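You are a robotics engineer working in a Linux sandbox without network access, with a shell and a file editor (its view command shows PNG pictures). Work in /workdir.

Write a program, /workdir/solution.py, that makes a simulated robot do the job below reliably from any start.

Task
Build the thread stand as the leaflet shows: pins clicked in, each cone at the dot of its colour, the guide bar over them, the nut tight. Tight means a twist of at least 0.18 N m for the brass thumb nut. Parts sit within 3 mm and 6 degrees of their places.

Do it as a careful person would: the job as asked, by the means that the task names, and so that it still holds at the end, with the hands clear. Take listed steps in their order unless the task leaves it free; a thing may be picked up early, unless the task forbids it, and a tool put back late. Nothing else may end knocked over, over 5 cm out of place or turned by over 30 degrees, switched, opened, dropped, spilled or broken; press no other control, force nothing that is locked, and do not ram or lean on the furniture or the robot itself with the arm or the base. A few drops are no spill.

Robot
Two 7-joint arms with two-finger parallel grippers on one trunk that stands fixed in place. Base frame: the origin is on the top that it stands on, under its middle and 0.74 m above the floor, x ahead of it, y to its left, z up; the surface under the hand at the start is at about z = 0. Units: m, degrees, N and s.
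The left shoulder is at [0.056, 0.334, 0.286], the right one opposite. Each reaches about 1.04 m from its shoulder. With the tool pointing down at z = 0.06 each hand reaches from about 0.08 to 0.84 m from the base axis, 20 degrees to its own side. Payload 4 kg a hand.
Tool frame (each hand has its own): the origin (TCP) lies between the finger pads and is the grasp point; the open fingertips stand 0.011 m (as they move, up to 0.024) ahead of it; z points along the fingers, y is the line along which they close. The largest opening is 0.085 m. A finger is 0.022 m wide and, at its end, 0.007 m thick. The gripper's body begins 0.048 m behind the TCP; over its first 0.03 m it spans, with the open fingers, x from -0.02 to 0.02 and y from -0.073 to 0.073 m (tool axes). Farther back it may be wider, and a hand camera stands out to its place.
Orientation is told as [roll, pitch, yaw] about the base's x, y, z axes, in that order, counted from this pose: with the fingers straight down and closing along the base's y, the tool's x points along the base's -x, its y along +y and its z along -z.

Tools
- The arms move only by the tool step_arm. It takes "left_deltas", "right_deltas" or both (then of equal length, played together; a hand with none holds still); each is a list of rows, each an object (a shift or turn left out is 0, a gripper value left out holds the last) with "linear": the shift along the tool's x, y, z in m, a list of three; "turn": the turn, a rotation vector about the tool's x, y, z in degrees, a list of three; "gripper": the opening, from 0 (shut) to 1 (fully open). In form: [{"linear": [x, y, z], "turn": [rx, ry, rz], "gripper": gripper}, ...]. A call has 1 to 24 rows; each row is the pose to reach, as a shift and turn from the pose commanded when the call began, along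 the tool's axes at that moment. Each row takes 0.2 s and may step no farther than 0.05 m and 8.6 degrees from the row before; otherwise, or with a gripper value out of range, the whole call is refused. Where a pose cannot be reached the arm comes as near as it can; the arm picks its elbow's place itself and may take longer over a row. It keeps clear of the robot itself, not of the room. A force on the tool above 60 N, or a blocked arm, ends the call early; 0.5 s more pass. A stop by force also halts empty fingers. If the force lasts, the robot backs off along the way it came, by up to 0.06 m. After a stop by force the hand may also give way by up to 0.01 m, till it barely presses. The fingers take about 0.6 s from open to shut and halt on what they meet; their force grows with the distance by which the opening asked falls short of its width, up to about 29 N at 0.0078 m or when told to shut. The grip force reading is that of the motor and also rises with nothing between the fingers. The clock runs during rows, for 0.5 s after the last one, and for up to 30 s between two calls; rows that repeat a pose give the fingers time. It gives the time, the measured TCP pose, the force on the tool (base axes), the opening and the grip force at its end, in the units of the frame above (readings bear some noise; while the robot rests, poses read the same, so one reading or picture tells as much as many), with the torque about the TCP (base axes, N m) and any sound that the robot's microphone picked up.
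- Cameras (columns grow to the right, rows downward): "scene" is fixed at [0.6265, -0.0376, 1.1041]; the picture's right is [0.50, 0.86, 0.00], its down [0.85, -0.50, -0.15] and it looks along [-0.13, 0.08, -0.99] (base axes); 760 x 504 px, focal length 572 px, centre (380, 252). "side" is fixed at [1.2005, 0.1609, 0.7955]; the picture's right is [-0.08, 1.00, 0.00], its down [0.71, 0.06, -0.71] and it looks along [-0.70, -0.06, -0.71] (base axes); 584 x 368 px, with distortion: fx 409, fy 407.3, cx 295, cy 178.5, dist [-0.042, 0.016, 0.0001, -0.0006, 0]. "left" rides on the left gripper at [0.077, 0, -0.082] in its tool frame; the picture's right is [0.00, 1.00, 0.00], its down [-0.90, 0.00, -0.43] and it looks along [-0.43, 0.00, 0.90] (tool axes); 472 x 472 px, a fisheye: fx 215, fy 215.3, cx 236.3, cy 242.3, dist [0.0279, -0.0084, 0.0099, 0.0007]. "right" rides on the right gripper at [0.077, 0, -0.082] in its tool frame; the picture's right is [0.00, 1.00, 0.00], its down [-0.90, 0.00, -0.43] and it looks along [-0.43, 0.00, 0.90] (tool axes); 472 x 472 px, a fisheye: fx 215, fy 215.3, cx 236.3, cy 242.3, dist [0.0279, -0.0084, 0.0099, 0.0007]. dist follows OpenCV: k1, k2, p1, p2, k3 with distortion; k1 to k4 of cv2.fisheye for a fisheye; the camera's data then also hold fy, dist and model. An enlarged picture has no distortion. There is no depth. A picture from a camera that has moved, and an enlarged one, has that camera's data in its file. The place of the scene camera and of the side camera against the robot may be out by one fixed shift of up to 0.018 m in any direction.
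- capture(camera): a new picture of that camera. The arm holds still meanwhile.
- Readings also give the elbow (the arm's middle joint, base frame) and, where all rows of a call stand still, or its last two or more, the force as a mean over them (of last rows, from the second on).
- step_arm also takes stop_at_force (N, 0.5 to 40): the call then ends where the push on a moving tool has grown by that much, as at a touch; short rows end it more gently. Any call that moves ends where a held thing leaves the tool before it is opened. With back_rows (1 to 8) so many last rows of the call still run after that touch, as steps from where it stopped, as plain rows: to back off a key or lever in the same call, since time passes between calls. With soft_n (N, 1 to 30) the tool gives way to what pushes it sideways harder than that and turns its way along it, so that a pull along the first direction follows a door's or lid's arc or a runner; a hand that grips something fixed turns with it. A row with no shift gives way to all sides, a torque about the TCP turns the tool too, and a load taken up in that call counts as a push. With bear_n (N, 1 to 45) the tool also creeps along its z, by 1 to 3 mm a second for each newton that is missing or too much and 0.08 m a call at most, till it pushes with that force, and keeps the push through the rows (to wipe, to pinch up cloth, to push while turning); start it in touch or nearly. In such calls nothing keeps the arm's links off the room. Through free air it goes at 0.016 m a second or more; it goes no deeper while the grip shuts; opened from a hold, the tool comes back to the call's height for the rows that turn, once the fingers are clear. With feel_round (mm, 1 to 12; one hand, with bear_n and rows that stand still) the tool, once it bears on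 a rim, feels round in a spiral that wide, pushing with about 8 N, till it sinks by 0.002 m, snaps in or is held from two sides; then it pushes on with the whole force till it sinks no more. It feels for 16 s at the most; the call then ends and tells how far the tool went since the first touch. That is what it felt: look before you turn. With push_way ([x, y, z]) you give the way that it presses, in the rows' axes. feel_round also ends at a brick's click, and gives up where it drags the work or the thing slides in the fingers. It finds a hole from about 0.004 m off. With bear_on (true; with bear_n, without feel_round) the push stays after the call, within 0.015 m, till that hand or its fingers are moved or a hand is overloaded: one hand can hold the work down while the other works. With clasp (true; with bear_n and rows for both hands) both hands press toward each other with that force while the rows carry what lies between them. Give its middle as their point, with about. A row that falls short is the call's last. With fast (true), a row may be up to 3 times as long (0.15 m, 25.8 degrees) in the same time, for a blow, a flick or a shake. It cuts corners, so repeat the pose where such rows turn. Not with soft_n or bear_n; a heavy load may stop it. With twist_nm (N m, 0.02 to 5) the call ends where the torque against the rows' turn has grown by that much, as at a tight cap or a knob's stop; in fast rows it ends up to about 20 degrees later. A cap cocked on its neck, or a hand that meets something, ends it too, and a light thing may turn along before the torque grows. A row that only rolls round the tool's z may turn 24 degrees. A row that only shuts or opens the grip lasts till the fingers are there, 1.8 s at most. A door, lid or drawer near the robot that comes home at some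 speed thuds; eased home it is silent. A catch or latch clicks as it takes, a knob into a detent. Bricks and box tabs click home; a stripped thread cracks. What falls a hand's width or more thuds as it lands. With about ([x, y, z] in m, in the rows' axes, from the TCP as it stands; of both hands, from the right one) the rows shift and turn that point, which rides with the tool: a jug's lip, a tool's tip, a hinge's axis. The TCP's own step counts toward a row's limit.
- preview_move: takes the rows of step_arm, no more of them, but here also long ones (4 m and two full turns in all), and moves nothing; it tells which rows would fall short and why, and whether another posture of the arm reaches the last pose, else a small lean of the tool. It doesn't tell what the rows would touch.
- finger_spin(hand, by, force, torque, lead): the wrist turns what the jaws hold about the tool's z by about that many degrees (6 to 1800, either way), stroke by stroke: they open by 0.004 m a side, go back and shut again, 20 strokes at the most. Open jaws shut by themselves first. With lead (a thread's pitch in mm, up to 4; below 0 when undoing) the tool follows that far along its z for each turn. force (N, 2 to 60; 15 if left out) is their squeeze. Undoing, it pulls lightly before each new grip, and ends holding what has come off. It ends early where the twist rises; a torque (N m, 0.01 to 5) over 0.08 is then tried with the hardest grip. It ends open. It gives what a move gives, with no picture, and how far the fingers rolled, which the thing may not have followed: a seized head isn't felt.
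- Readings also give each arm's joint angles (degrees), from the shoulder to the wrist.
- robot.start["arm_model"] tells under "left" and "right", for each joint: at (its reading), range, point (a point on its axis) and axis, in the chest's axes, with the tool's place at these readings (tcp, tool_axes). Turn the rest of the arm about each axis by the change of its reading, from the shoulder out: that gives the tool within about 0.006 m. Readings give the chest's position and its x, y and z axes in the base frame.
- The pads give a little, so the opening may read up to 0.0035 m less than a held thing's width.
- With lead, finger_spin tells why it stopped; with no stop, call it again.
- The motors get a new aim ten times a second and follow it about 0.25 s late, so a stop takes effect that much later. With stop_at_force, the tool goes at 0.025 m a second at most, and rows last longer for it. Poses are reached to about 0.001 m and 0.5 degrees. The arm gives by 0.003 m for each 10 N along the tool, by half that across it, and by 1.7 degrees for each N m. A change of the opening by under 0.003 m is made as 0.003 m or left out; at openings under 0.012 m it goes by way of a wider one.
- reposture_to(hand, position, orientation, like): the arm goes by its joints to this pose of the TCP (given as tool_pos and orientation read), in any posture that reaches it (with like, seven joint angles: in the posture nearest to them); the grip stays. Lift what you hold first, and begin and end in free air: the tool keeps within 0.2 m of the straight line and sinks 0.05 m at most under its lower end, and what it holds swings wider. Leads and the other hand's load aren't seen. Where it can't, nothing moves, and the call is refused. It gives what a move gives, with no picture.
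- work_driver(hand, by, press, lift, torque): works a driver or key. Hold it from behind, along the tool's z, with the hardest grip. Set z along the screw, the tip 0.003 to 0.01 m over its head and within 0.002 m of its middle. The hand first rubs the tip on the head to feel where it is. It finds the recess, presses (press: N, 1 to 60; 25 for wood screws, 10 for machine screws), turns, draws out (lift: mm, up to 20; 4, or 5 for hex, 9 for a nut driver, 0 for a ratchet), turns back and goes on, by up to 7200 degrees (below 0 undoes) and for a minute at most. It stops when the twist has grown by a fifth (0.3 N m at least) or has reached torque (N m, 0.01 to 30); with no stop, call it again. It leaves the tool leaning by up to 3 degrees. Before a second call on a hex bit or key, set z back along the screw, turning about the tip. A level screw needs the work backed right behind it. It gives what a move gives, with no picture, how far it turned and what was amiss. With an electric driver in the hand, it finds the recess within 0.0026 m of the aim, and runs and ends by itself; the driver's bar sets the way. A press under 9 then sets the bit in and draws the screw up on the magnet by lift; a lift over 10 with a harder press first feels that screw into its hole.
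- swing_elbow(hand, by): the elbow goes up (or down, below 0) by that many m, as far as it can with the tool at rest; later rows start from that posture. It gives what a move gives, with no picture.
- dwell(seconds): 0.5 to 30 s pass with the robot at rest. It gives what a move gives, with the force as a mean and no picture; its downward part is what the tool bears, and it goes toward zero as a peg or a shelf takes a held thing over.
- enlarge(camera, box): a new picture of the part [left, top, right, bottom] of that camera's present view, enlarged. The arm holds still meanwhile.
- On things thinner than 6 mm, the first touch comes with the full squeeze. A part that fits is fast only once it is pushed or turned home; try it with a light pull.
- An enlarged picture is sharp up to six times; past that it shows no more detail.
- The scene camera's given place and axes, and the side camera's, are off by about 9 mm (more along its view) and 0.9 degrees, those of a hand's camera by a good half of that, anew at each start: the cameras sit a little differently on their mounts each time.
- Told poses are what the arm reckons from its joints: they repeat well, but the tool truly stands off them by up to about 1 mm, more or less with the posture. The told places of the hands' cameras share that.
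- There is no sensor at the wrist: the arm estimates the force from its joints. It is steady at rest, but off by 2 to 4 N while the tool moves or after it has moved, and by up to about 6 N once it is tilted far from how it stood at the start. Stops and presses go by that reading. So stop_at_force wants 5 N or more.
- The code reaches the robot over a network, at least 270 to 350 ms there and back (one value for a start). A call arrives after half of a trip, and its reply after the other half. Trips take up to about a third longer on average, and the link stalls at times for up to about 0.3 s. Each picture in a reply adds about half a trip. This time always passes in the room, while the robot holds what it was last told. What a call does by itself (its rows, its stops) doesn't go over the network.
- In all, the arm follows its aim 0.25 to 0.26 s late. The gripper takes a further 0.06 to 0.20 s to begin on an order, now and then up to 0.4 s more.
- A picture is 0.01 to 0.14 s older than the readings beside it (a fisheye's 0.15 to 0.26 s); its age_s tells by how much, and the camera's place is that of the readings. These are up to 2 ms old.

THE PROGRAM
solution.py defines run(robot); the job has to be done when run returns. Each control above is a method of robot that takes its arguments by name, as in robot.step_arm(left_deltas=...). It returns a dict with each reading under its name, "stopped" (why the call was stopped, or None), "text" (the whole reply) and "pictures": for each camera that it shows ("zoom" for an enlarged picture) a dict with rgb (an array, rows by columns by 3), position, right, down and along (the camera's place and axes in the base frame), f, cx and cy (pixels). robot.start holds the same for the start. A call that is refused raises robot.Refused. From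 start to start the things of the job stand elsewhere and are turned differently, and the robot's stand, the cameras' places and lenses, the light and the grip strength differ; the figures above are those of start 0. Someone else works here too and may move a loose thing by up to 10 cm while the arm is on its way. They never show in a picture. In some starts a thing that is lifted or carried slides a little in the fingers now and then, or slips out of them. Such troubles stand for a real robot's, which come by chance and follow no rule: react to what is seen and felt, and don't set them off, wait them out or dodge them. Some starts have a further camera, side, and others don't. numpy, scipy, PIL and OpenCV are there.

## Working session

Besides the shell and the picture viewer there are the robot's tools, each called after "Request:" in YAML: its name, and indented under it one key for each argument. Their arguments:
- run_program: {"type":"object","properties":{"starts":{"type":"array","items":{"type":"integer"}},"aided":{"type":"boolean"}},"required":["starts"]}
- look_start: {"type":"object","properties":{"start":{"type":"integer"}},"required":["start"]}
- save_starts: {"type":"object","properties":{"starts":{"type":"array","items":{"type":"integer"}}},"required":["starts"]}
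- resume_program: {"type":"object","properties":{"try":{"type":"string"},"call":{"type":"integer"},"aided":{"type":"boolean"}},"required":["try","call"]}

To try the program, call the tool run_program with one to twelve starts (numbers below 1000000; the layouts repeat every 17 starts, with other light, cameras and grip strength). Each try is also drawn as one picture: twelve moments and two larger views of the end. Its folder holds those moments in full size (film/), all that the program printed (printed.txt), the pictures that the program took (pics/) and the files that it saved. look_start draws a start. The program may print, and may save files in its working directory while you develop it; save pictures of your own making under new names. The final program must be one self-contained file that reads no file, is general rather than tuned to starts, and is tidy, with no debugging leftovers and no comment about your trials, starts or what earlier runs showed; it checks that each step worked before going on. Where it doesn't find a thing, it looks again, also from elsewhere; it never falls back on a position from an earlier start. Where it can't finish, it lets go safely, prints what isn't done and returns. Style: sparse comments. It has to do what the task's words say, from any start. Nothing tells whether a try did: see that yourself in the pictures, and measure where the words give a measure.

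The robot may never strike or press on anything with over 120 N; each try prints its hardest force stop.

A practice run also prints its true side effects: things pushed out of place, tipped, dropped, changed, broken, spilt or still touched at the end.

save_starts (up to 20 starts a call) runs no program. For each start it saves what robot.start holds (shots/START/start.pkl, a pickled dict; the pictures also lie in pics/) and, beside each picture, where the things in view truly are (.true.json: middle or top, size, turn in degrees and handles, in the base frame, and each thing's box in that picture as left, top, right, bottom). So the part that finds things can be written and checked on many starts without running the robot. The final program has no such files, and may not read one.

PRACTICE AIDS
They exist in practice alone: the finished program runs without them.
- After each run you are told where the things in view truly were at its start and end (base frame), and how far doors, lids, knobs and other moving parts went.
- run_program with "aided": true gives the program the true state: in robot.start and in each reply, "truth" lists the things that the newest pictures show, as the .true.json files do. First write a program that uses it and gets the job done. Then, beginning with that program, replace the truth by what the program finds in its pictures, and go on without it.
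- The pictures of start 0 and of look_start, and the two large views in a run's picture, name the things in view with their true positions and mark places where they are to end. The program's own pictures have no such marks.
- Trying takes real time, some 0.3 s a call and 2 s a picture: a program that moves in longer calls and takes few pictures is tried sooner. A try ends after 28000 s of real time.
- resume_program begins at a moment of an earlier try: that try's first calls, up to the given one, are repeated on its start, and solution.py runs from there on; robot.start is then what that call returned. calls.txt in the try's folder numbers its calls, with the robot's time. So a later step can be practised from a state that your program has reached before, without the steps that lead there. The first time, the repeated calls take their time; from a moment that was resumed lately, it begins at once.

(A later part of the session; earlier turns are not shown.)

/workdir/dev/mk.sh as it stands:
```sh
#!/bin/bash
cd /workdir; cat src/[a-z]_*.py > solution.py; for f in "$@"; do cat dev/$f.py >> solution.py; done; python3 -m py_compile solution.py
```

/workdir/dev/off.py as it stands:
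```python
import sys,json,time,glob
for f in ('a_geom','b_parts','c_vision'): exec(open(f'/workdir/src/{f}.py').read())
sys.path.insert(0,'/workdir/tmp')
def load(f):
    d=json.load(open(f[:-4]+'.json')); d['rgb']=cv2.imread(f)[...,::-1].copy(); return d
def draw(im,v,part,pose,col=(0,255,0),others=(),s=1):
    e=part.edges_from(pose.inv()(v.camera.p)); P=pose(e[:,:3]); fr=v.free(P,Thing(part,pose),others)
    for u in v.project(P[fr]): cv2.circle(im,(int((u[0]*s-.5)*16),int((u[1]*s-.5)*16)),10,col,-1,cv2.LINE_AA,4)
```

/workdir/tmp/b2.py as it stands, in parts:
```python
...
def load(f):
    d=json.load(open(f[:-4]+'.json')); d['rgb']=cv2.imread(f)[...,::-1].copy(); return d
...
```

Request:
run_program:
  starts: [81,82,83,84,85,86,87,88,89,90,91,92]

```text
start 81: the program ran to its end; ended at 961 s after 379 calls; force stops 0; side effects: none; picture: runs/045_start81/film.png
truly, at the start (base frame, m): thread stand base middle [0.411, 0.148, 0.024], turned 45.0 degrees; cone holder middle [0.274, 0.221, 0.025], turned -65.0 degrees; red thread cone middle [0.708, 0.53, 0.053], turned -59.0 degrees; cone holder middle [0.698, 0.409, 0.025], turned 146.0 degrees; yellow thread cone middle [0.488, 0.361, 0.053], turned -73.0 degrees; cone holder middle [0.682, 0.255, 0.025], turned -42.0 degrees; blue thread cone middle [0.56, 0.281, 0.053], turned -62.0 degrees; square mast middle [0.307, -0.067, 0.127], turned 61.0 degrees; thread guide bar middle [0.133, 0.125, 0.019], turned 13.0 degrees; spool pin middle [0.236, -0.195, 0.051], turned 61.0 degrees; spool pin middle [0.259, -0.154, 0.051], turned 61.0 degrees; spool pin middle [0.282, -0.113, 0.051], turned 61.0 degrees; brass thumb nut middle [0.519, 0.08, 0.008], turned -27.0 degrees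; thread stand leaflet middle [0.355, 0.541, 0.133], turned 50.0 degrees; pin block middle [0.273, -0.13, 0.013], turned 61.0 degrees; black thread cone middle [0.612, 0.35, 0.053], turned 45.0 degrees
truly, at the end (base frame, m): thread stand base middle [0.411, 0.148, 0.024], turned 45.0 degrees; cone holder middle [0.369, 0.079, 0.045], turned -161.0 degrees; red thread cone middle [0.37, 0.078, 0.078], turned 65.0 degrees; cone holder middle [0.425, 0.135, 0.045], turned 12.0 degrees; yellow thread cone middle [0.425, 0.134, 0.078], turned 68.0 degrees; cone holder middle [0.48, 0.19, 0.045], turned -134.0 degrees; blue thread cone middle [0.479, 0.189, 0.078], turned -58.0 degrees; square mast middle [0.378, 0.18, 0.143], turned 133.0 degrees; thread guide bar middle [0.399, 0.159, 0.25], turned 44.0 degrees; spool pin middle [0.369, 0.079, 0.051], turned 145.0 degrees; spool pin middle [0.424, 0.134, 0.051], turned -68.0 degrees; spool pin middle [0.479, 0.189, 0.051], turned 72.0 degrees; brass thumb nut middle [0.378, 0.18, 0.262], turned 82.0 degrees; thread stand leaflet middle [0.355, 0.541, 0.133], turned 50.0 degrees
Trouble with the cone holder: the cone holder slipped out of the fingers.

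start 82: the program ran to its end; ended at 1263 s after 496 calls; force stops 0; side effects: none; picture: runs/045_start82/film.png
truly, at the start (base frame, m): thread stand base middle [0.335, 0.125, 0.024], turned -36.0 degrees; cone holder middle [0.369, 0.274, 0.025], turned 138.0 degrees; red thread cone middle [0.664, 0.448, 0.053], turned -11.0 degrees; cone holder middle [0.729, 0.261, 0.025], turned 141.0 degrees; yellow thread cone middle [0.529, 0.398, 0.053], turned 16.0 degrees; cone holder middle [0.784, 0.383, 0.025], turned 155.0 degrees; blue thread cone middle [0.52, 0.279, 0.053], turned 48.0 degrees; square mast middle [0.328, -0.068, 0.127], turned 60.0 degrees; thread guide bar middle [0.184, -0.042, 0.019], turned 43.0 degrees; spool pin middle [0.253, -0.195, 0.051], turned 60.0 degrees; spool pin middle [0.277, -0.154, 0.051], turned 60.0 degrees; spool pin middle [0.301, -0.114, 0.051], turned 60.0 degrees; brass thumb nut middle [0.449, -0.052, 0.008], turned 43.0 degrees; black thread cone middle [0.612, 0.35, 0.053], turned 45.0 degrees; pin block middle [0.291, -0.13, 0.013], turned 60.0 degrees; thread stand leaflet middle [0.339, 0.568, 0.133], turned 38.0 degrees
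truly, at the end (base frame, m): thread stand base middle [0.335, 0.125, 0.024], turned -36.0 degrees; cone holder middle [0.261, 0.155, 0.045], turned 92.0 degrees; red thread cone middle [0.26, 0.154, 0.078], turned 166.0 degrees; cone holder middle [0.324, 0.109, 0.045], turned -94.0 degrees; yellow thread cone middle [0.324, 0.11, 0.078], turned -9.0 degrees; cone holder middle [0.387, 0.063, 0.045], turned -119.0 degrees; blue thread cone middle [0.387, 0.063, 0.078], turned 10.0 degrees; square mast middle [0.362, 0.161, 0.143], turned 53.0 degrees; thread guide bar middle [0.343, 0.137, 0.25], turned -39.0 degrees; spool pin middle [0.261, 0.155, 0.051], turned 84.0 degrees; spool pin middle [0.324, 0.109, 0.051], turned 93.0 degrees; spool pin middle [0.387, 0.064, 0.051], turned 43.0 degrees; brass thumb nut middle [0.361, 0.161, 0.263], turned 50.0 degrees; thread stand leaflet middle [0.339, 0.568, 0.133], turned 38.0 degrees
Trouble with the yellow cone: the yellow cone slipped out of the fingers.
Trouble with the yellow cone: the yellow cone is nowhere to be seen.
Trouble with the yellow cone: the yellow cone is nowhere to be seen.
Trouble with the yellow cone: the yellow cone is nowhere to be seen.

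start 83: the program ran to its end; ended at 826 s after 323 calls; force stops 0; side effects: none; picture: runs/045_start83/film.png
truly, at the start (base frame, m): thread stand base middle [0.384, 0.2, 0.024], turned -72.0 degrees; cone holder middle [0.465, 0.008, 0.025], turned 119.0 degrees; red thread cone middle [0.724, 0.428, 0.053], turned -23.0 degrees; cone holder middle [0.788, 0.328, 0.025], turned -106.0 degrees; yellow thread cone middle [0.439, 0.384, 0.053], turned 171.0 degrees; cone holder middle [0.609, 0.463, 0.025], turned -40.0 degrees; blue thread cone middle [0.581, 0.239, 0.053], turned 21.0 degrees; square mast middle [0.381, -0.069, 0.127], turned 55.0 degrees; thread guide bar middle [0.191, -0.032, 0.019], turned 65.0 degrees; spool pin middle [0.296, -0.188, 0.051], turned 55.0 degrees; spool pin middle [0.323, -0.15, 0.051], turned 55.0 degrees; spool pin middle [0.351, -0.112, 0.051], turned 55.0 degrees; brass thumb nut middle [0.566, 0.072, 0.008], turned 141.0 degrees; pin block middle [0.34, -0.127, 0.013], turned 55.0 degrees; thread stand leaflet middle [0.287, 0.509, 0.133], turned 40.0 degrees; black thread cone middle [0.612, 0.35, 0.053], turned 45.0 degrees
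truly, at the end (base frame, m): thread stand base middle [0.384, 0.2, 0.024], turned -72.0 degrees; cone holder middle [0.342, 0.268, 0.045], turned -114.0 degrees; red thread cone middle [0.342, 0.268, 0.078], turned 85.0 degrees; cone holder middle [0.389, 0.12, 0.045], turned -25.0 degrees; yellow thread cone middle [0.366, 0.194, 0.078], turned 178.0 degrees; cone holder middle [0.365, 0.194, 0.045], turned 87.0 degrees; blue thread cone middle [0.389, 0.12, 0.078], turned -91.0 degrees; square mast middle [0.427, 0.214, 0.143], turned 18.0 degrees; thread guide bar middle [0.397, 0.205, 0.25], turned -73.0 degrees; spool pin middle [0.342, 0.269, 0.051], turned 48.0 degrees; spool pin middle [0.365, 0.194, 0.051], turned 168.0 degrees; spool pin middle [0.389, 0.12, 0.051], turned -12.0 degrees; brass thumb nut middle [0.426, 0.214, 0.262], turned 126.0 degrees; thread stand leaflet middle [0.287, 0.509, 0.133], turned 40.0 degrees

start 84: the program ran to its end; ended at 899 s after 350 calls; force stops 0; side effects: none; picture: runs/045_start84/film.png
truly, at the start (base frame, m): thread stand base middle [0.519, 0.063, 0.024], turned 132.0 degrees; cone holder middle [0.748, 0.2, 0.025], turned -109.0 degrees; red thread cone middle [0.597, 0.427, 0.053], turned -180.0 degrees; cone holder middle [0.786, 0.361, 0.025], turned -128.0 degrees; yellow thread cone middle [0.554, 0.34, 0.053], turned -49.0 degrees; cone holder middle [0.428, 0.317, 0.025], turned -174.0 degrees; blue thread cone middle [0.612, 0.244, 0.053], turned -138.0 degrees; square mast middle [0.377, -0.101, 0.127], turned 32.0 degrees; thread guide bar middle [0.237, 0.053, 0.019], turned 38.0 degrees; spool pin middle [0.252, -0.178, 0.051], turned 32.0 degrees; spool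 pin middle [0.292, -0.154, 0.051], turned 32.0 degrees; spool pin middle [0.332, -0.129, 0.051], turned 32.0 degrees; brass thumb nut middle [0.489, -0.063, 0.008], turned 98.0 degrees; black thread cone middle [0.647, 0.315, 0.053], turned 45.0 degrees; thread stand leaflet middle [0.387, 0.535, 0.133], turned 53.0 degrees; pin block middle [0.316, -0.139, 0.013], turned 32.0 degrees
truly, at the end (base frame, m): thread stand base middle [0.519, 0.063, 0.024], turned 132.0 degrees; cone holder middle [0.534, 0.076, 0.045], turned 24.0 degrees; red thread cone middle [0.585, 0.017, 0.078], turned 111.0 degrees; cone holder middle [0.482, 0.134, 0.045], turned -36.0 degrees; yellow thread cone middle [0.534, 0.076, 0.078], turned 122.0 degrees; cone holder middle [0.586, 0.017, 0.045], turned -65.0 degrees; blue thread cone middle [0.481, 0.133, 0.078], turned -47.0 degrees; square mast middle [0.485, 0.033, 0.143], turned -138.0 degrees; thread guide bar middle [0.508, 0.052, 0.25], turned 130.0 degrees; spool pin middle [0.586, 0.017, 0.051], turned -108.0 degrees; spool pin middle [0.534, 0.076, 0.051], turned -89.0 degrees; spool pin middle [0.482, 0.134, 0.051], turned -129.0 degrees; brass thumb nut middle [0.485, 0.033, 0.262], turned -64.0 degrees; thread stand leaflet middle [0.387, 0.535, 0.133], turned 53.0 degrees

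start 85: the program ran to its end; ended at 929 s after 372 calls; force stops 0; side effects: none; picture: runs/045_start85/film.png
truly, at the start (base frame, m): thread stand base middle [0.371, 0.191, 0.024], turned 160.0 degrees; cone holder middle [0.467, -0.033, 0.025], turned -41.0 degrees; red thread cone middle [0.694, 0.425, 0.053], turned 64.0 degrees; cone holder middle [0.687, 0.234, 0.025], turned 174.0 degrees; yellow thread cone middle [0.424, 0.378, 0.053], turned 50.0 degrees; cone holder middle [0.791, 0.291, 0.025], turned 64.0 degrees; blue thread cone middle [0.536, 0.278, 0.053], turned 39.0 degrees; square mast middle [0.363, -0.12, 0.127], turned 40.0 degrees; thread guide bar middle [0.224, -0.007, 0.019], turned 55.0 degrees; spool pin middle [0.25, -0.215, 0.051], turned 40.0 degrees; spool pin middle [0.286, -0.185, 0.051], turned 40.0 degrees; spool pin middle [0.322, -0.154, 0.051], turned 40.0 degrees; brass thumb nut middle [0.414, -0.073, 0.008], turned -39.0 degrees; thread stand leaflet middle [0.345, 0.538, 0.133], turned 42.0 degrees; black thread cone middle [0.612, 0.35, 0.053], turned 45.0 degrees; pin block middle [0.308, -0.167, 0.013], turned 40.0 degrees
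truly, at the end (base frame, m): thread stand base middle [0.371, 0.191, 0.024], turned 160.0 degrees; cone holder middle [0.378, 0.209, 0.045], turned 19.0 degrees; red thread cone middle [0.451, 0.182, 0.078], turned 44.0 degrees; cone holder middle [0.451, 0.183, 0.045], turned 154.0 degrees; yellow thread cone middle [0.379, 0.209, 0.078], turned 72.0 degrees; cone holder middle [0.305, 0.235, 0.045], turned 164.0 degrees; blue thread cone middle [0.305, 0.235, 0.078], turned -180.0 degrees; square mast middle [0.356, 0.148, 0.143], turned -111.0 degrees; thread guide bar middle [0.367, 0.175, 0.25], turned 158.0 degrees; spool pin middle [0.451, 0.182, 0.051], turned -19.0 degrees; spool pin middle [0.378, 0.209, 0.051], turned -51.0 degrees; spool pin middle [0.304, 0.235, 0.051], turned 128.0 degrees; brass thumb nut middle [0.356, 0.148, 0.262], turned -156.0 degrees; thread stand leaflet middle [0.345, 0.538, 0.133], turned 42.0 degrees
Trouble with the pin: the pin slipped out of the fingers.
Trouble with the pin: the pin slipped out of the fingers.

start 86: the program ran to its end; ended at 2141 s after 801 calls; force stops 0; side effects: none; picture: runs/045_start86/film.png
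truly, at the start (base frame, m): thread stand base middle [0.389, 0.134, 0.024], turned 84.0 degrees; cone holder middle [0.463, 0.331, 0.025], turned 140.0 degrees; red thread cone middle [0.74, 0.349, 0.053], turned 170.0 degrees; cone holder middle [0.637, 0.154, 0.025], turned -40.0 degrees; yellow thread cone middle [0.518, 0.406, 0.053], turned 102.0 degrees; cone holder middle [0.766, 0.234, 0.025], turned -13.0 degrees; blue thread cone middle [0.552, 0.233, 0.053], turned 32.0 degrees; square mast middle [0.377, -0.115, 0.127], turned 49.0 degrees; thread guide bar middle [0.228, -0.069, 0.019], turned 63.0 degrees; spool pin middle [0.281, -0.226, 0.051], turned 49.0 degrees; spool pin middle [0.311, -0.191, 0.051], turned 49.0 degrees; spool pin middle [0.342, -0.155, 0.051], turned 49.0 degrees; brass thumb nut middle [0.45, -0.043, 0.008], turned 149.0 degrees; pin block middle [0.33, -0.169, 0.013], turned 49.0 degrees; black thread cone middle [0.647, 0.315, 0.053], turned 45.0 degrees; wooden rest middle [0.235, -0.073, 0.007], turned 63.0 degrees
truly, at the end (base frame, m): 
Trouble with the nut: the nut slipped out of the fingers.
Trouble with the nut: the nut could not be made out.
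Trouble with the nut: the nut could not be made out.
Trouble with the nut: the nut could not be made out.
Trouble with the nut: the nut could not be made out.
Trouble with the nut: the nut could not be made out.
Trouble with the nut: the nut could not be made out.
Trouble with the nut: the nut could not be made out.
Not finished: the nut could not be fitted.
Not done: nut

start 87: the program ran to its end; ended at 850 s after 338 calls; force stops 0; side effects: none; picture: runs/045_start87/film.png
truly, at the start (base frame, m): thread stand base middle [0.325, 0.105, 0.024], turned 54.0 degrees; cone holder middle [0.618, 0.068, 0.025], turned 175.0 degrees; red thread cone middle [0.747, 0.415, 0.053], turned -89.0 degrees; cone holder middle [0.841, 0.362, 0.025], turned 17.0 degrees; yellow thread cone middle [0.499, 0.266, 0.053], turned -73.0 degrees; cone holder middle [0.673, 0.221, 0.025], turned 99.0 degrees; blue thread cone middle [0.54, 0.011, 0.053], turned 141.0 degrees; square mast middle [0.418, -0.099, 0.127], turned 33.0 degrees; thread guide bar middle [0.129, -0.071, 0.019], turned 46.0 degrees; spool pin middle [0.295, -0.179, 0.051], turned 33.0 degrees; spool pin middle [0.334, -0.154, 0.051], turned 33.0 degrees; spool pin middle [0.374, -0.128, 0.051], turned 33.0 degrees; brass thumb nut middle [0.488, -0.041, 0.008], turned 140.0 degrees; pin block middle [0.358, -0.139, 0.013], turned 33.0 degrees; thread stand leaflet middle [0.364, 0.5, 0.133], turned 42.0 degrees; black thread cone middle [0.612, 0.279, 0.053], turned 45.0 degrees
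truly, at the end (base frame, m): thread stand base middle [0.325, 0.105, 0.024], turned 54.0 degrees; cone holder middle [0.294, 0.03, 0.045], turned 28.0 degrees; red thread cone middle [0.294, 0.031, 0.078], turned 5.0 degrees; cone holder middle [0.386, 0.157, 0.045], turned -129.0 degrees; yellow thread cone middle [0.34, 0.094, 0.078], turned 102.0 degrees; cone holder middle [0.34, 0.094, 0.045], turned -7.0 degrees; blue thread cone middle [0.386, 0.156, 0.078], turned -165.0 degrees; square mast middle [0.288, 0.131, 0.143], turned 144.0 degrees; thread guide bar middle [0.312, 0.114, 0.25], turned 54.0 degrees; spool pin middle [0.295, 0.03, 0.051], turned -85.0 degrees; spool pin middle [0.34, 0.094, 0.051], turned -165.0 degrees; spool pin middle [0.386, 0.157, 0.051], turned 115.0 degrees; brass thumb nut middle [0.288, 0.131, 0.262], turned -79.0 degrees; thread stand leaflet middle [0.364, 0.5, 0.133], turned 42.0 degrees

start 88: the program ran to its end; ended at 377 s after 165 calls; force stops 0; side effects: none; picture: runs/045_start88/film.png
truly, at the start (base frame, m): thread stand base middle [0.402, 0.132, 0.024], turned -108.0 degrees; cone holder middle [0.558, 0.017, 0.025], turned 90.0 degrees; red thread cone middle [0.65, 0.493, 0.053], turned -15.0 degrees; cone holder middle [0.491, 0.476, 0.025], turned 52.0 degrees; yellow thread cone middle [0.419, 0.39, 0.053], turned -100.0 degrees; cone holder middle [0.759, 0.406, 0.025], turned 77.0 degrees; blue thread cone middle [0.539, 0.3, 0.053], turned 125.0 degrees; square mast middle [0.319, -0.063, 0.127], turned 61.0 degrees; thread guide bar middle [0.137, -0.038, 0.019], turned 54.0 degrees; spool pin middle [0.248, -0.192, 0.051], turned 61.0 degrees; spool pin middle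 [0.271, -0.151, 0.051], turned 61.0 degrees; spool pin middle [0.294, -0.11, 0.051], turned 61.0 degrees; brass thumb nut middle [0.439, -0.047, 0.008], turned -108.0 degrees; thread stand leaflet middle [0.292, 0.5, 0.133], turned 45.0 degrees; black thread cone middle [0.612, 0.35, 0.053], turned 45.0 degrees; pin block middle [0.284, -0.126, 0.013], turned 61.0 degrees
truly, at the end (base frame, m): thread stand base middle [0.402, 0.132, 0.024], turned -108.0 degrees; cone holder middle [0.408, 0.212, 0.045], turned 99.0 degrees; red thread cone middle [0.65, 0.493, 0.053], turned -15.0 degrees; cone holder middle [0.491, 0.476, 0.025], turned 52.0 degrees; yellow thread cone middle [0.419, 0.39, 0.053], turned -100.0 degrees; cone holder middle [0.656, 0.442, 0.018], turned -94.0 degrees; blue thread cone middle [0.539, 0.3, 0.053], turned 125.0 degrees; square mast middle [0.319, -0.063, 0.127], turned 61.0 degrees; thread guide bar middle [0.137, -0.038, 0.019], turned 54.0 degrees; spool pin middle [0.408, 0.212, 0.051], turned -160.0 degrees; spool pin middle [0.384, 0.138, 0.051], turned -52.0 degrees; spool pin middle [0.36, 0.064, 0.051], turned -129.0 degrees; brass thumb nut middle [0.439, -0.047, 0.008], turned -108.0 degrees; thread stand leaflet middle [0.293, 0.5, 0.133], turned 46.0 degrees
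Trouble with the cone holder: the cone holder is not between the fingers.
Trouble with the cone holder: the cone holder slipped out of the fingers.
Trouble with the cone holder: the cone holder is out of reach.
Trouble with the cone holder: the cone holder is out of reach.
Trouble with the cone holder: the cone holder is out of reach.
Trouble with the cone holder: the cone holder is out of reach.
Trouble with the cone holder: the cone holder is out of reach.
Trouble with the cone holder: the cone holder is out of reach.
Trouble with the cone holder: the cone holder is out of reach.
Not finished: the cone holder could not be fitted.
Not done: cone holder, cone holder, red cone, yellow cone, blue cone, mast, guide bar, nut

start 89: the program ran to its end; ended at 853 s after 329 calls; force stops 0; side effects: none; picture: runs/045_start89/film.png
truly, at the start (base frame, m): thread stand base middle [0.342, 0.156, 0.024], turned 164.0 degrees; cone holder middle [0.683, 0.293, 0.025], turned 162.0 degrees; red thread cone middle [0.757, 0.418, 0.053], turned 63.0 degrees; cone holder middle [0.729, 0.215, 0.025], turned 37.0 degrees; yellow thread cone middle [0.496, 0.428, 0.053], turned -68.0 degrees; cone holder middle [0.609, 0.459, 0.025], turned 171.0 degrees; blue thread cone middle [0.578, 0.183, 0.053], turned -15.0 degrees; square mast middle [0.379, -0.077, 0.127], turned 48.0 degrees; thread guide bar middle [0.195, -0.04, 0.019], turned 32.0 degrees; spool pin middle [0.28, -0.186, 0.051], turned 48.0 degrees; spool pin middle [0.312, -0.151, 0.051], turned 48.0 degrees; spool pin middle [0.343, -0.116, 0.051], turned 48.0 degrees; brass thumb nut middle [0.556, 0.076, 0.008], turned 129.0 degrees; pin block middle [0.33, -0.13, 0.013],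 turned 48.0 degrees; black thread cone middle [0.612, 0.35, 0.053], turned 45.0 degrees; wooden rest middle [0.199, -0.047, 0.007], turned 32.0 degrees
truly, at the end (base frame, m): thread stand base middle [0.342, 0.156, 0.024], turned 164.0 degrees; cone holder middle [0.348, 0.174, 0.045], turned -87.0 degrees; red thread cone middle [0.423, 0.153, 0.078], turned 148.0 degrees; cone holder middle [0.423, 0.152, 0.045], turned -139.0 degrees; yellow thread cone middle [0.348, 0.174, 0.078], turned 55.0 degrees; cone holder middle [0.273, 0.195, 0.045], turned -65.0 degrees; blue thread cone middle [0.273, 0.195, 0.078], turned 148.0 degrees; square mast middle [0.33, 0.111, 0.143], turned -108.0 degrees; thread guide bar middle [0.339, 0.14, 0.25], turned 161.0 degrees; spool pin middle [0.422, 0.152, 0.051], turned -76.0 degrees; spool pin middle [0.348, 0.174, 0.051], turned -157.0 degrees; spool pin middle [0.272, 0.195, 0.051], turned 124.0 degrees; brass thumb nut middle [0.33, 0.111, 0.262], turned -20.0 degrees; thread stand leaflet middle [0.423, 0.589, 0.133], turned 49.0 degrees
Trouble with the pin: the left arm did not get there.

start 90: the program ran to its end; ended at 822 s after 325 calls; force stops 0; side effects: none; picture: runs/045_start90/film.png
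truly, at the start (base frame, m): thread stand base middle [0.352, 0.125, 0.024], turned 179.0 degrees; cone holder middle [0.641, 0.151, 0.025], turned -83.0 degrees; red thread cone middle [0.687, 0.362, 0.053], turned 43.0 degrees; cone holder middle [0.84, 0.355, 0.025], turned -76.0 degrees; yellow thread cone middle [0.503, 0.402, 0.053], turned -136.0 degrees; cone holder middle [0.582, 0.039, 0.025], turned -109.0 degrees; blue thread cone middle [0.495, 0.269, 0.053], turned 24.0 degrees; square mast middle [0.438, -0.101, 0.127], turned 41.0 degrees; thread guide bar middle [0.107, -0.056, 0.019], turned 47.0 degrees; spool pin middle [0.327, -0.197, 0.051], turned 41.0 degrees; spool pin middle [0.363, -0.166, 0.051], turned 41.0 degrees; spool pin middle [0.398, -0.135, 0.051], turned 41.0 degrees; brass thumb nut middle [0.469, -0.038, 0.008], turned -81.0 degrees; thread stand leaflet middle [0.308, 0.478, 0.133], turned 45.0 degrees; black thread cone middle [0.612, 0.279, 0.053], turned 45.0 degrees; pin block middle [0.384, -0.148, 0.013], turned 41.0 degrees
truly, at the end (base frame, m): thread stand base middle [0.352, 0.125, 0.024], turned 179.0 degrees; cone holder middle [0.353, 0.143, 0.045], turned -22.0 degrees; red thread cone middle [0.43, 0.142, 0.078], turned 4.0 degrees; cone holder middle [0.275, 0.144, 0.045], turned 44.0 degrees; yellow thread cone middle [0.353, 0.144, 0.078], turned 24.0 degrees; cone holder middle [0.431, 0.142, 0.045], turned -89.0 degrees; blue thread cone middle [0.276, 0.144, 0.078], turned -177.0 degrees; square mast middle [0.352, 0.079, 0.143], turned -92.0 degrees; thread guide bar middle [0.353, 0.108, 0.25], turned 177.0 degrees; spool pin middle [0.431, 0.143, 0.051], turned 119.0 degrees; spool pin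 middle [0.353, 0.143, 0.051], turned -140.0 degrees; spool pin middle [0.275, 0.144, 0.051], turned 139.0 degrees; brass thumb nut middle [0.352, 0.079, 0.262], turned 141.0 degrees; thread stand leaflet middle [0.312, 0.477, 0.133], turned 46.0 degrees

start 91: the program ran to its end; ended at 865 s after 337 calls; force stops 0; side effects: none; picture: runs/045_start91/film.png
truly, at the start (base frame, m): thread stand base middle [0.485, 0.149, 0.024], turned 129.0 degrees; cone holder middle [0.671, 0.247, 0.025], turned -25.0 degrees; red thread cone middle [0.777, 0.444, 0.053], turned 160.0 degrees; cone holder middle [0.618, 0.493, 0.025], turned 4.0 degrees; yellow thread cone middle [0.487, 0.403, 0.053], turned 73.0 degrees; cone holder middle [0.83, 0.332, 0.025], turned 12.0 degrees; blue thread cone middle [0.563, 0.267, 0.053], turned 61.0 degrees; square mast middle [0.356, -0.091, 0.127], turned 37.0 degrees; thread guide bar middle [0.259, 0.071, 0.019], turned 65.0 degrees; spool pin middle [0.239, -0.18, 0.051], turned 37.0 degrees; spool pin middle [0.276, -0.151, 0.051], turned 37.0 degrees; spool pin middle [0.314, -0.123, 0.051], turned 37.0 degrees; brass thumb nut middle [0.442, -0.01, 0.008], turned -6.0 degrees; black thread cone middle [0.612, 0.35, 0.053], turned 45.0 degrees; thread stand leaflet middle [0.356, 0.523, 0.133], turned 47.0 degrees; pin block middle [0.299, -0.134, 0.013], turned 37.0 degrees
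truly, at the end (base frame, m): thread stand base middle [0.485, 0.149, 0.024], turned 129.0 degrees; cone holder middle [0.549, 0.099, 0.045], turned -18.0 degrees; red thread cone middle [0.548, 0.1, 0.078], turned -151.0 degrees; cone holder middle [0.451, 0.221, 0.045], turned 172.0 degrees; yellow thread cone middle [0.499, 0.16, 0.078], turned -58.0 degrees; cone holder middle [0.5, 0.16, 0.045], turned 76.0 degrees; blue thread cone middle [0.451, 0.221, 0.078], turned 170.0 degrees; square mast middle [0.449, 0.12, 0.143], turned -143.0 degrees; thread guide bar middle [0.473, 0.138, 0.25], turned 126.0 degrees; spool pin middle [0.548, 0.1, 0.051], turned -151.0 degrees; spool pin middle [0.5, 0.161, 0.051], turned -91.0 degrees; spool pin middle [0.451, 0.221, 0.051], turned 31.0 degrees; brass thumb nut middle [0.449, 0.12, 0.263], turned -174.0 degrees; thread stand leaflet middle [0.356, 0.523, 0.133], turned 47.0 degrees

start 92: the program ran to its end; ended at 835 s after 330 calls; force stops 0; side effects: none; picture: runs/045_start92/film.png
truly, at the start (base frame, m): thread stand base middle [0.343, 0.129, 0.024], turned 142.0 degrees; cone holder middle [0.574, 0.17, 0.025], turned 13.0 degrees; red thread cone middle [0.571, 0.475, 0.053], turned 113.0 degrees; cone holder middle [0.701, 0.476, 0.025], turned 37.0 degrees; yellow thread cone middle [0.523, 0.374, 0.053], turned 121.0 degrees; cone holder middle [0.798, 0.333, 0.025], turned -32.0 degrees; blue thread cone middle [0.453, 0.239, 0.053], turned 72.0 degrees; square mast middle [0.334, -0.076, 0.127], turned 43.0 degrees; thread guide bar middle [0.195, -0.011, 0.019], turned 30.0 degrees; spool pin middle [0.226, -0.175, 0.051], turned 43.0 degrees; spool pin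 middle [0.26, -0.143, 0.051], turned 43.0 degrees; spool pin middle [0.295, -0.111, 0.051], turned 43.0 degrees; brass thumb nut middle [0.487, 0.041, 0.008], turned 46.0 degrees; thread stand leaflet middle [0.304, 0.55, 0.133], turned 43.0 degrees; pin block middle [0.281, -0.124, 0.013], turned 43.0 degrees; black thread cone middle [0.612, 0.35, 0.053], turned 45.0 degrees
truly, at the end (base frame, m): thread stand base middle [0.343, 0.129, 0.024], turned 142.0 degrees; cone holder middle [0.416, 0.095, 0.045], turned -103.0 degrees; red thread cone middle [0.416, 0.095, 0.078], turned 75.0 degrees; cone holder middle [0.355, 0.144, 0.045], turned 159.0 degrees; yellow thread cone middle [0.356, 0.143, 0.078], turned -177.0 degrees; cone holder middle [0.294, 0.192, 0.045], turned 54.0 degrees; blue thread cone middle [0.294, 0.192, 0.078], turned 134.0 degrees; square mast middle [0.314, 0.093, 0.143], turned -130.0 degrees; thread guide bar middle [0.334, 0.116, 0.25], turned 139.0 degrees; spool pin middle [0.416, 0.095, 0.051], turned 14.0 degrees; spool pin middle [0.354, 0.144, 0.051], turned 82.0 degrees; spool pin middle [0.293, 0.192, 0.051], turned 174.0 degrees; brass thumb nut middle [0.315, 0.093, 0.263], turned -132.0 degrees; thread stand leaflet middle [0.304, 0.55, 0.133], turned 43.0 degrees
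```

View /workdir/runs/045_start86/film.png

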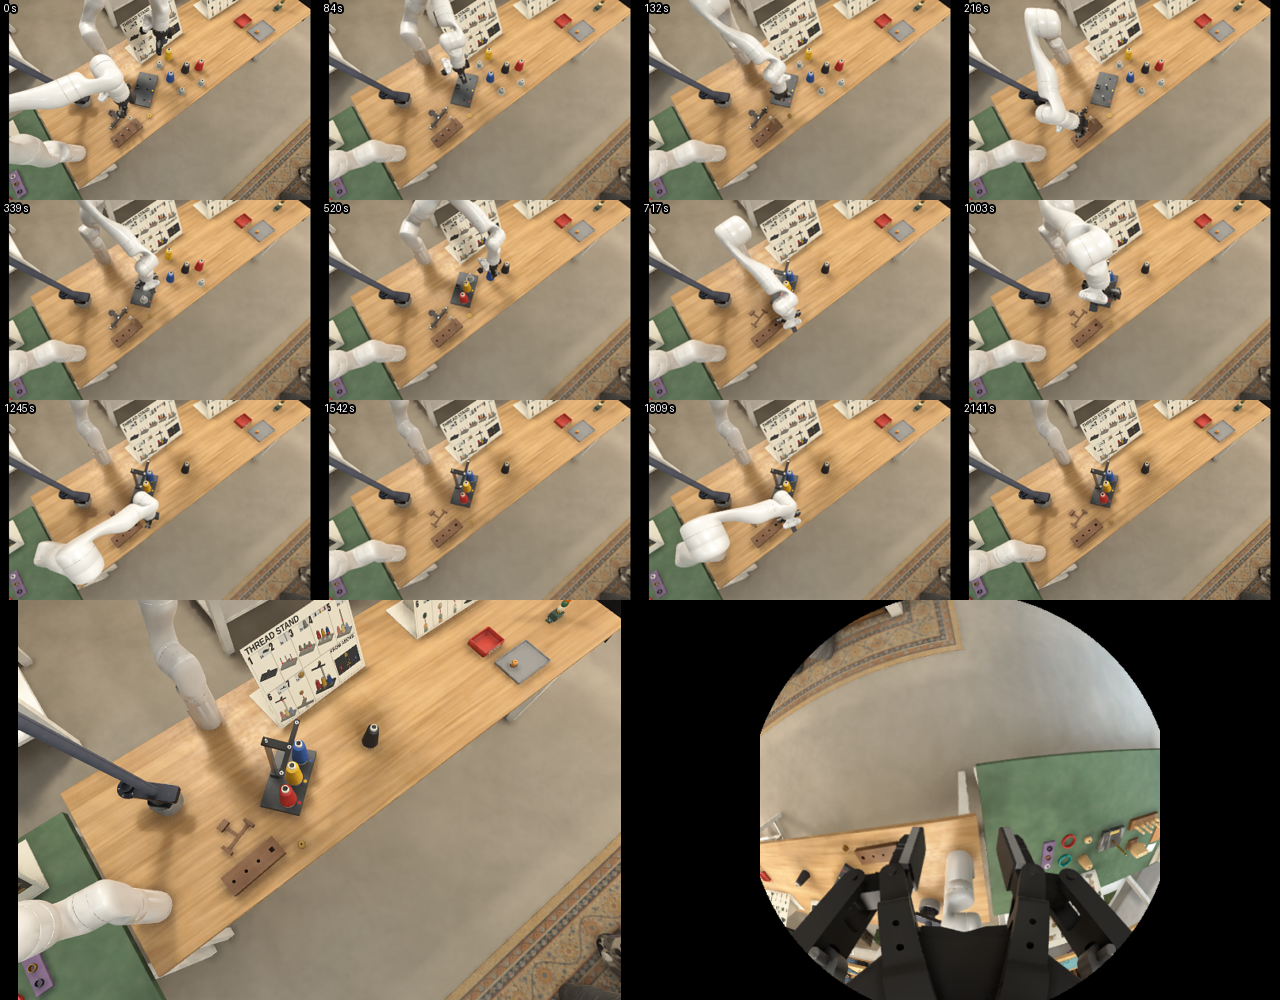

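```bash
cd /workdir && ls runs/045_start86 runs/045_start86/film; ls runs/045_start86/pics | wc -l; grep -n -iE "left the tool|thud|slip" runs/045_start86/calls.txt | head; sed -n '300,304p' runs/045_start86/calls.txt | cut -c1-250
```

```text
runs/045_start86:
calls.txt
film
film.png
pics
printed.txt
solution.py

runs/045_start86/film:
00_0s.png
01_84s.png
02_132s.png
03_216s.png
04_339s.png
05_520s.png
06_717s.png
07_1003s.png
08_1245s.png
09_1542s.png
10_1809s.png
11_2141s.png
400
300 652.9 s step_arm
301 654.3 s swing_elbow
302 655.4 s step_arm
303 655.8 s enlarge
304 657.1 s step_arm
```

```bash
cd /workdir && sed -n '305,375p' runs/045_start86/calls.txt | awk '{printf "%s:%s ", $1, substr($4,1,4)}'; echo; ls runs/045_start86/pics/*.png | sed 's/.*\///' | tr '\n' ' ' | cut -c1-3000; cat dev/mont.py; cat dev/st.py
```

```text
305:step 306:enla 307:step 308:step 309:step 310:step 311:step 312:step 313:enla 314:step 315:enla 316:step 317:enla 318:step 319:enla 320:step 321:enla 322:step 323:enla 324:step 325:enla 326:step 327:enla 328:step 329:enla 330:step 331:enla 332:step 333:enla 334:step 335:swin 336:step 337:enla 338:step 339:enla 340:step 341:step 342:enla 343:step 344:step 345:enla 346:step 347:step 348:step 349:step 350:swin 351:step 352:enla 353:step 354:step 355:swin 356:step 357:enla 358:step 359:swin 360:step 361:enla 362:step 363:enla 364:step 365:enla 366:step 367:enla 368:step 369:swin 370:step 371:enla 372:step 373:enla 374:step 375:enla 
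000_left.png 000_right.png 000_scene.png 000_side.png 006_zoom.png 007_zoom.png 009_zoom.png 014_zoom.png 017_zoom.png 019_zoom.png 024_zoom.png 029_zoom.png 032_zoom.png 034_zoom.png 037_zoom.png 042_zoom.png 043_zoom.png 047_zoom.png 053_zoom.png 054_zoom.png 057_zoom.png 058_zoom.png 069_zoom.png 075_zoom.png 076_zoom.png 080_zoom.png 086_zoom.png 087_zoom.png 094_zoom.png 102_zoom.png 108_zoom.png 109_zoom.png 112_zoom.png 118_zoom.png 119_zoom.png 126_zoom.png 133_zoom.png 136_zoom.png 140_zoom.png 148_zoom.png 149_zoom.png 150_zoom.png 157_zoom.png 160_zoom.png 163_zoom.png 166_zoom.png 171_zoom.png 172_zoom.png 173_zoom.png 184_zoom.png 193_zoom.png 196_zoom.png 199_zoom.png 203_zoom.png 209_zoom.png 210_zoom.png 211_zoom.png 218_zoom.png 221_zoom.png 223_zoom.png 227_zoom.png 232_zoom.png 233_zoom.png 240_zoom.png 243_zoom.png 245_zoom.png 248_zoom.png 256_zoom.png 257_zoom.png 264_zoom.png 267_zoom.png 272_zoom.png 275_zoom.png 280_zoom.png 281_zoom.png 287_zoom.png 290_zoom.png 295_zoom.png 296_zoom.png 299_zoom.png 304_zoom.png 305_zoom.png 312_zoom.png 315_zoom.png 318_zoom.png 321_zoom.png 325_zoom.png 326_zoom.png 328_zoom.png 335_zoom.png 340_zoom.png 345_zoom.png 348_zoom.png 356_zoom.png 358_zoom.png 360_zoom.png 362_zoom.png 364_zoom.png 366_zoom.png 368_zoom.png 371_zoom.png 373_zoom.png 375_zoom.png 377_zoom.png 381_zoom.png 383_zoom.png 387_zoom.png 390_zoom.png 397_zoom.png 402_zoom.png 407_zoom.png 409_zoom.png 411_zoom.png 413_zoom.png 417_zoom.png 419_zoom.png 421_zoom.png 424_zoom.png 428_zoom.png 430_zoom.png 435_zoom.png 438_zoom.png 446_zoom.png 451_zoom.png 457_zoom.png 459_zoom.png 461_zoom.png 464_zoom.png 466_zoom.png 468_zoom.png 470_zoom.png 472_zoom.png 477_zoom.png 483_zoom.png 490_zoom.png 496_zoom.png 502_zoom.png 509_zoom.png 515_zoom.png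 521_zoom.png 528_zoom.png 535_zoom.png 542_zoom.png 549_zoom.png 557_zoom.png 563_zoom.png 571_zoom.png 577_zoom.png 583_zoom.png 591_zoom.png 597_zoom.png 603_zoom.png 609_zoom.png 617_zoom.png 623_zoom.png 629_zoom.png 635_zoom.png 643_zoom.png 651_zoom.png 657_zoom.png 664_zoom.png 671_zoom.png 676_zoom.png 682_zoom.png 689_zoom.png 697_zoom.png 701_zoom.png 703_zoom.png 705_zoom.png 707_zoom.png 709_zoom.png 711_zoom.png 715_zoom.png 717_zoom.png 721_zoom.png 723_zoom.png 729_zoom.png 732_zoom.png 737_zoom.png 740_zoom.png 746_zoom.png 752_zoom.png 759_zoom.png 765_zoom.png 771_zoom.png 777_zoom.png 784_zoom.png 792_zoom.png 798_zoom.png 805_zoom.png 812_zoom.png 818_zoom.png 826_zoom.png 832_zoom.png 837_zoom.png 844_zoom.png 851_zoom.png 858_zoom.png 860_zoom.png 862_zoom.png 
import sys,cv2,numpy as np
# usage: mont.py out cols cell files...
out,cols,cell=sys.argv[1],int(sys.argv[2]),int(sys.argv[3]); fs=sys.argv[4:]
ims=[cv2.imread(f) for f in fs]
hh=max(int(round(cell*i.shape[0]/i.shape[1])) for i in ims)
rows=(len(ims)+cols-1)//cols
o=np.zeros((rows*hh,cols*cell,3),np.uint8)
for k,(im,f) in enumerate(zip(ims,fs)):
    h=int(round(cell*im.shape[0]/im.shape[1]))
    im=cv2.resize(im,(cell,h),interpolation=cv2.INTER_AREA if cell<im.shape[1] else cv2.INTER_CUBIC)
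    lab=f.split('/')[-1][:-4]
    if 'start' in f: lab=f.split('start')[1].split('/')[0]+':'+lab
    cv2.putText(im,lab,(3,12),0,0.42,(0,0,0),3);cv2.putText(im,lab,(3,12),0,0.42,(0,255,255),1)
    o[k//cols*hh:k//cols*hh+h,k%cols*cell:k%cols*cell+cell]=im
cv2.imwrite(out,o)
# offline: exec this, then job = state('026_start6', 42)
import os, sys, pickle
_cwd = os.getcwd(); os.makedirs('/workdir/tmp/wd', exist_ok=True); os.chdir('/workdir/tmp/wd')
import glob
for _f in sorted(glob.glob('/workdir/src/[a-z]_*.py')) + ['/workdir/dev/debug.py']: exec(open(_f).read())
os.chdir(_cwd)
class _R:
    class Refused(Exception): pass
def state(run, call): return load_state(f'/workdir/runs/{run}/state{call:04d}.pkl', _R())
def plot(cell, extra=(), name='/workdir/tmp/plot.png'):
    im = np.full((900, 1000, 3), 255, np.uint8); P = lambda p: (int((0.6 - p[1]) * 900), int((0.95 - p[0]) * 900))
    g = np.array([[x, y, 0] for x in np.arange(0, 0.95, 0.005) for y in np.arange(-0.5, 0.6, 0.005)])
    for p in g[cell.beyond(g) < 0]: cv2.circle(im, P(p), 2, (225, 235, 225), -1)
    for t in cell.things:
        for p in t.points: cv2.circle(im, P(p), 1, (0, 0, 255) if t.pose.lying else (0, 0, 0), -1)
    for p in extra: cv2.circle(im, P(p), 2, (255, 0, 0), -1)
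    cv2.imwrite(name, im)
import re
def load(f):
    d=json.load(open(f[:-4]+'.json')); d['rgb']=cv2.imread(f)[...,::-1].copy(); return d
_d=open('/workdir/dev/data.py').read(); exec(_d[_d.index('def run_views'):])
def states(run): return sorted(int(f[-8:-4]) for f in glob.glob(f'/workdir/runs/{run}/state*.pkl'))
def spied(part_name):
    pass
```

```bash
cd /workdir && p=runs/045_start86/pics; python3 dev/mont.py tmp/m.jpg 5 250 $p/{345,348,356,358,381,383,387,390,397,402,435,438,446,451,457}_zoom.png; python3 -c "
import json
for n in (345,348,356,387,390,397,402,438,446,451):
    d=json.load(open('$p/%03d_zoom.json'%n)); print(n,[round(x,3) for x in d['position']],[round(x,2) for x in d['along']],round(d['f']))
"; sed -n '/def run_views/,$p' dev/data.py
```

```text
345 [0.376, -0.045, 0.188] [0.43, 0.0, -0.9] 968
348 [0.374, -0.042, 0.107] [0.43, -0.0, -0.9] 1028
356 [0.45, -0.07, 0.489] [0.01, 0.06, -1.0] 517
387 [0.504, -0.016, 0.188] [-0.21, -0.37, -0.9] 989
390 [0.464, -0.111, 0.489] [0.0, 0.06, -1.0] 515
397 [0.451, -0.008, 0.187] [0.08, -0.42, -0.9] 978
402 [0.464, -0.112, 0.489] [-0.0, 0.06, -1.0] 516
438 [0.463, -0.11, 0.489] [0.0, 0.06, -1.0] 519
446 [0.452, -0.007, 0.187] [0.07, -0.43, -0.9] 978
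451 [0.463, -0.111, 0.489] [0.0, 0.06, -1.0] 519
def run_views(run):
    """call number -> (picture file, correction)"""
    log=open(f'/workdir/runs/{run}/log.txt').read()
    cal=[(int(m[1]),np.r_[np.array(m[2].split(),float)*MM,np.radians(np.array(m[3].split(),float))]) for m in re.finditer(r'(\d+) \d+s +calibrated \[(.*?)\] \[(.*?)\]',log)]
    nums=[int(re.findall(r'\d+',l)[0]) for l in open(f'/workdir/runs/{run}/calls.txt') if 'enlarge' in l]
    pics=sorted(glob.glob(f'/workdir/runs/{run}/pics/*_zoom.png'))
    moves=[(int(m[1]),m[2],Pose(eval(m[3]),Rotation.from_euler('xyz',eval(m[4]),degrees=True).as_matrix()@TOOL_DOWN),float(m[5])) for m in re.finditer(r'  c (\d+) \S+ (.) .*?(\[[-\d., e]+\]) (\[[-\d., e]+\]) F .*? o (\S+)',log)]
    out={}
    for n,p in zip(nums,pics):
        if json.load(open(p[:-4]+'.json'))['position'][2]>0.9: out[n]=(p,np.zeros(6),'scene',None,0); continue
        _,h,tool,o=[m for m in moves if m[0]<n][-1]
        out[n]=(p,cal[min(len(cal)-1,h=='r')][1],h,tool,o)
    return log,out
def truth(start):
    return json.load(open(f'/workdir/shots/{start}/pics/000_scene.true.json'))['things']
def mkview(entry):
    p,corr,c,tool,o=entry; balls=()
    if tool:
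        balls=hand_balls(min(o,0.085)); balls=balls[balls[:,2]>-0.08]; balls[:,:3]=tool(balls[:,:3])
    v=View(load(p),corr,balls); v.tool=tool
    return v
```

View /workdir/tmp/m.jpg

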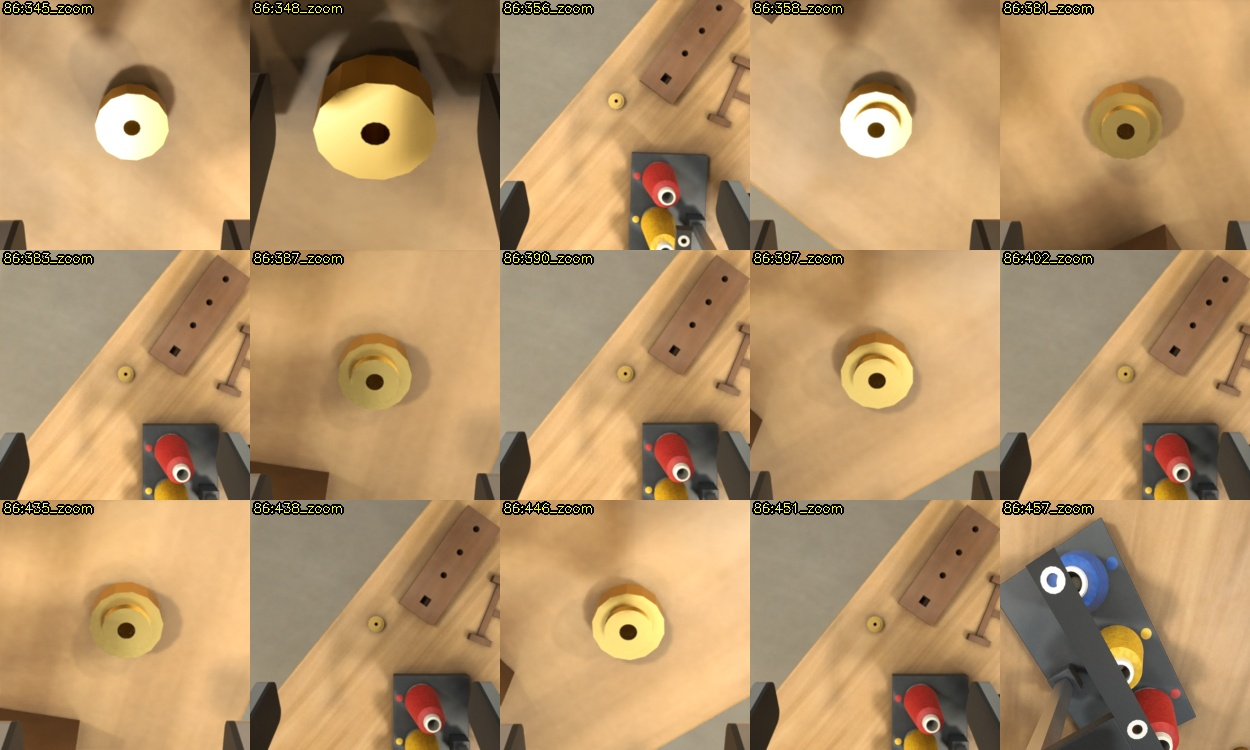

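```bash
cd /workdir && dev/mk.sh debug; ls runs/045_start88/pics/*.png | tail -6; p=runs/045_start88/pics; python3 dev/mont.py tmp/m.jpg 3 330 $(ls $p/*_zoom.png | tail -6)
```

```text
runs/045_start88/pics/162_zoom.png
runs/045_start88/pics/168_zoom.png
runs/045_start88/pics/171_zoom.png
runs/045_start88/pics/175_zoom.png
runs/045_start88/pics/178_zoom.png
runs/045_start88/pics/186_zoom.png
```

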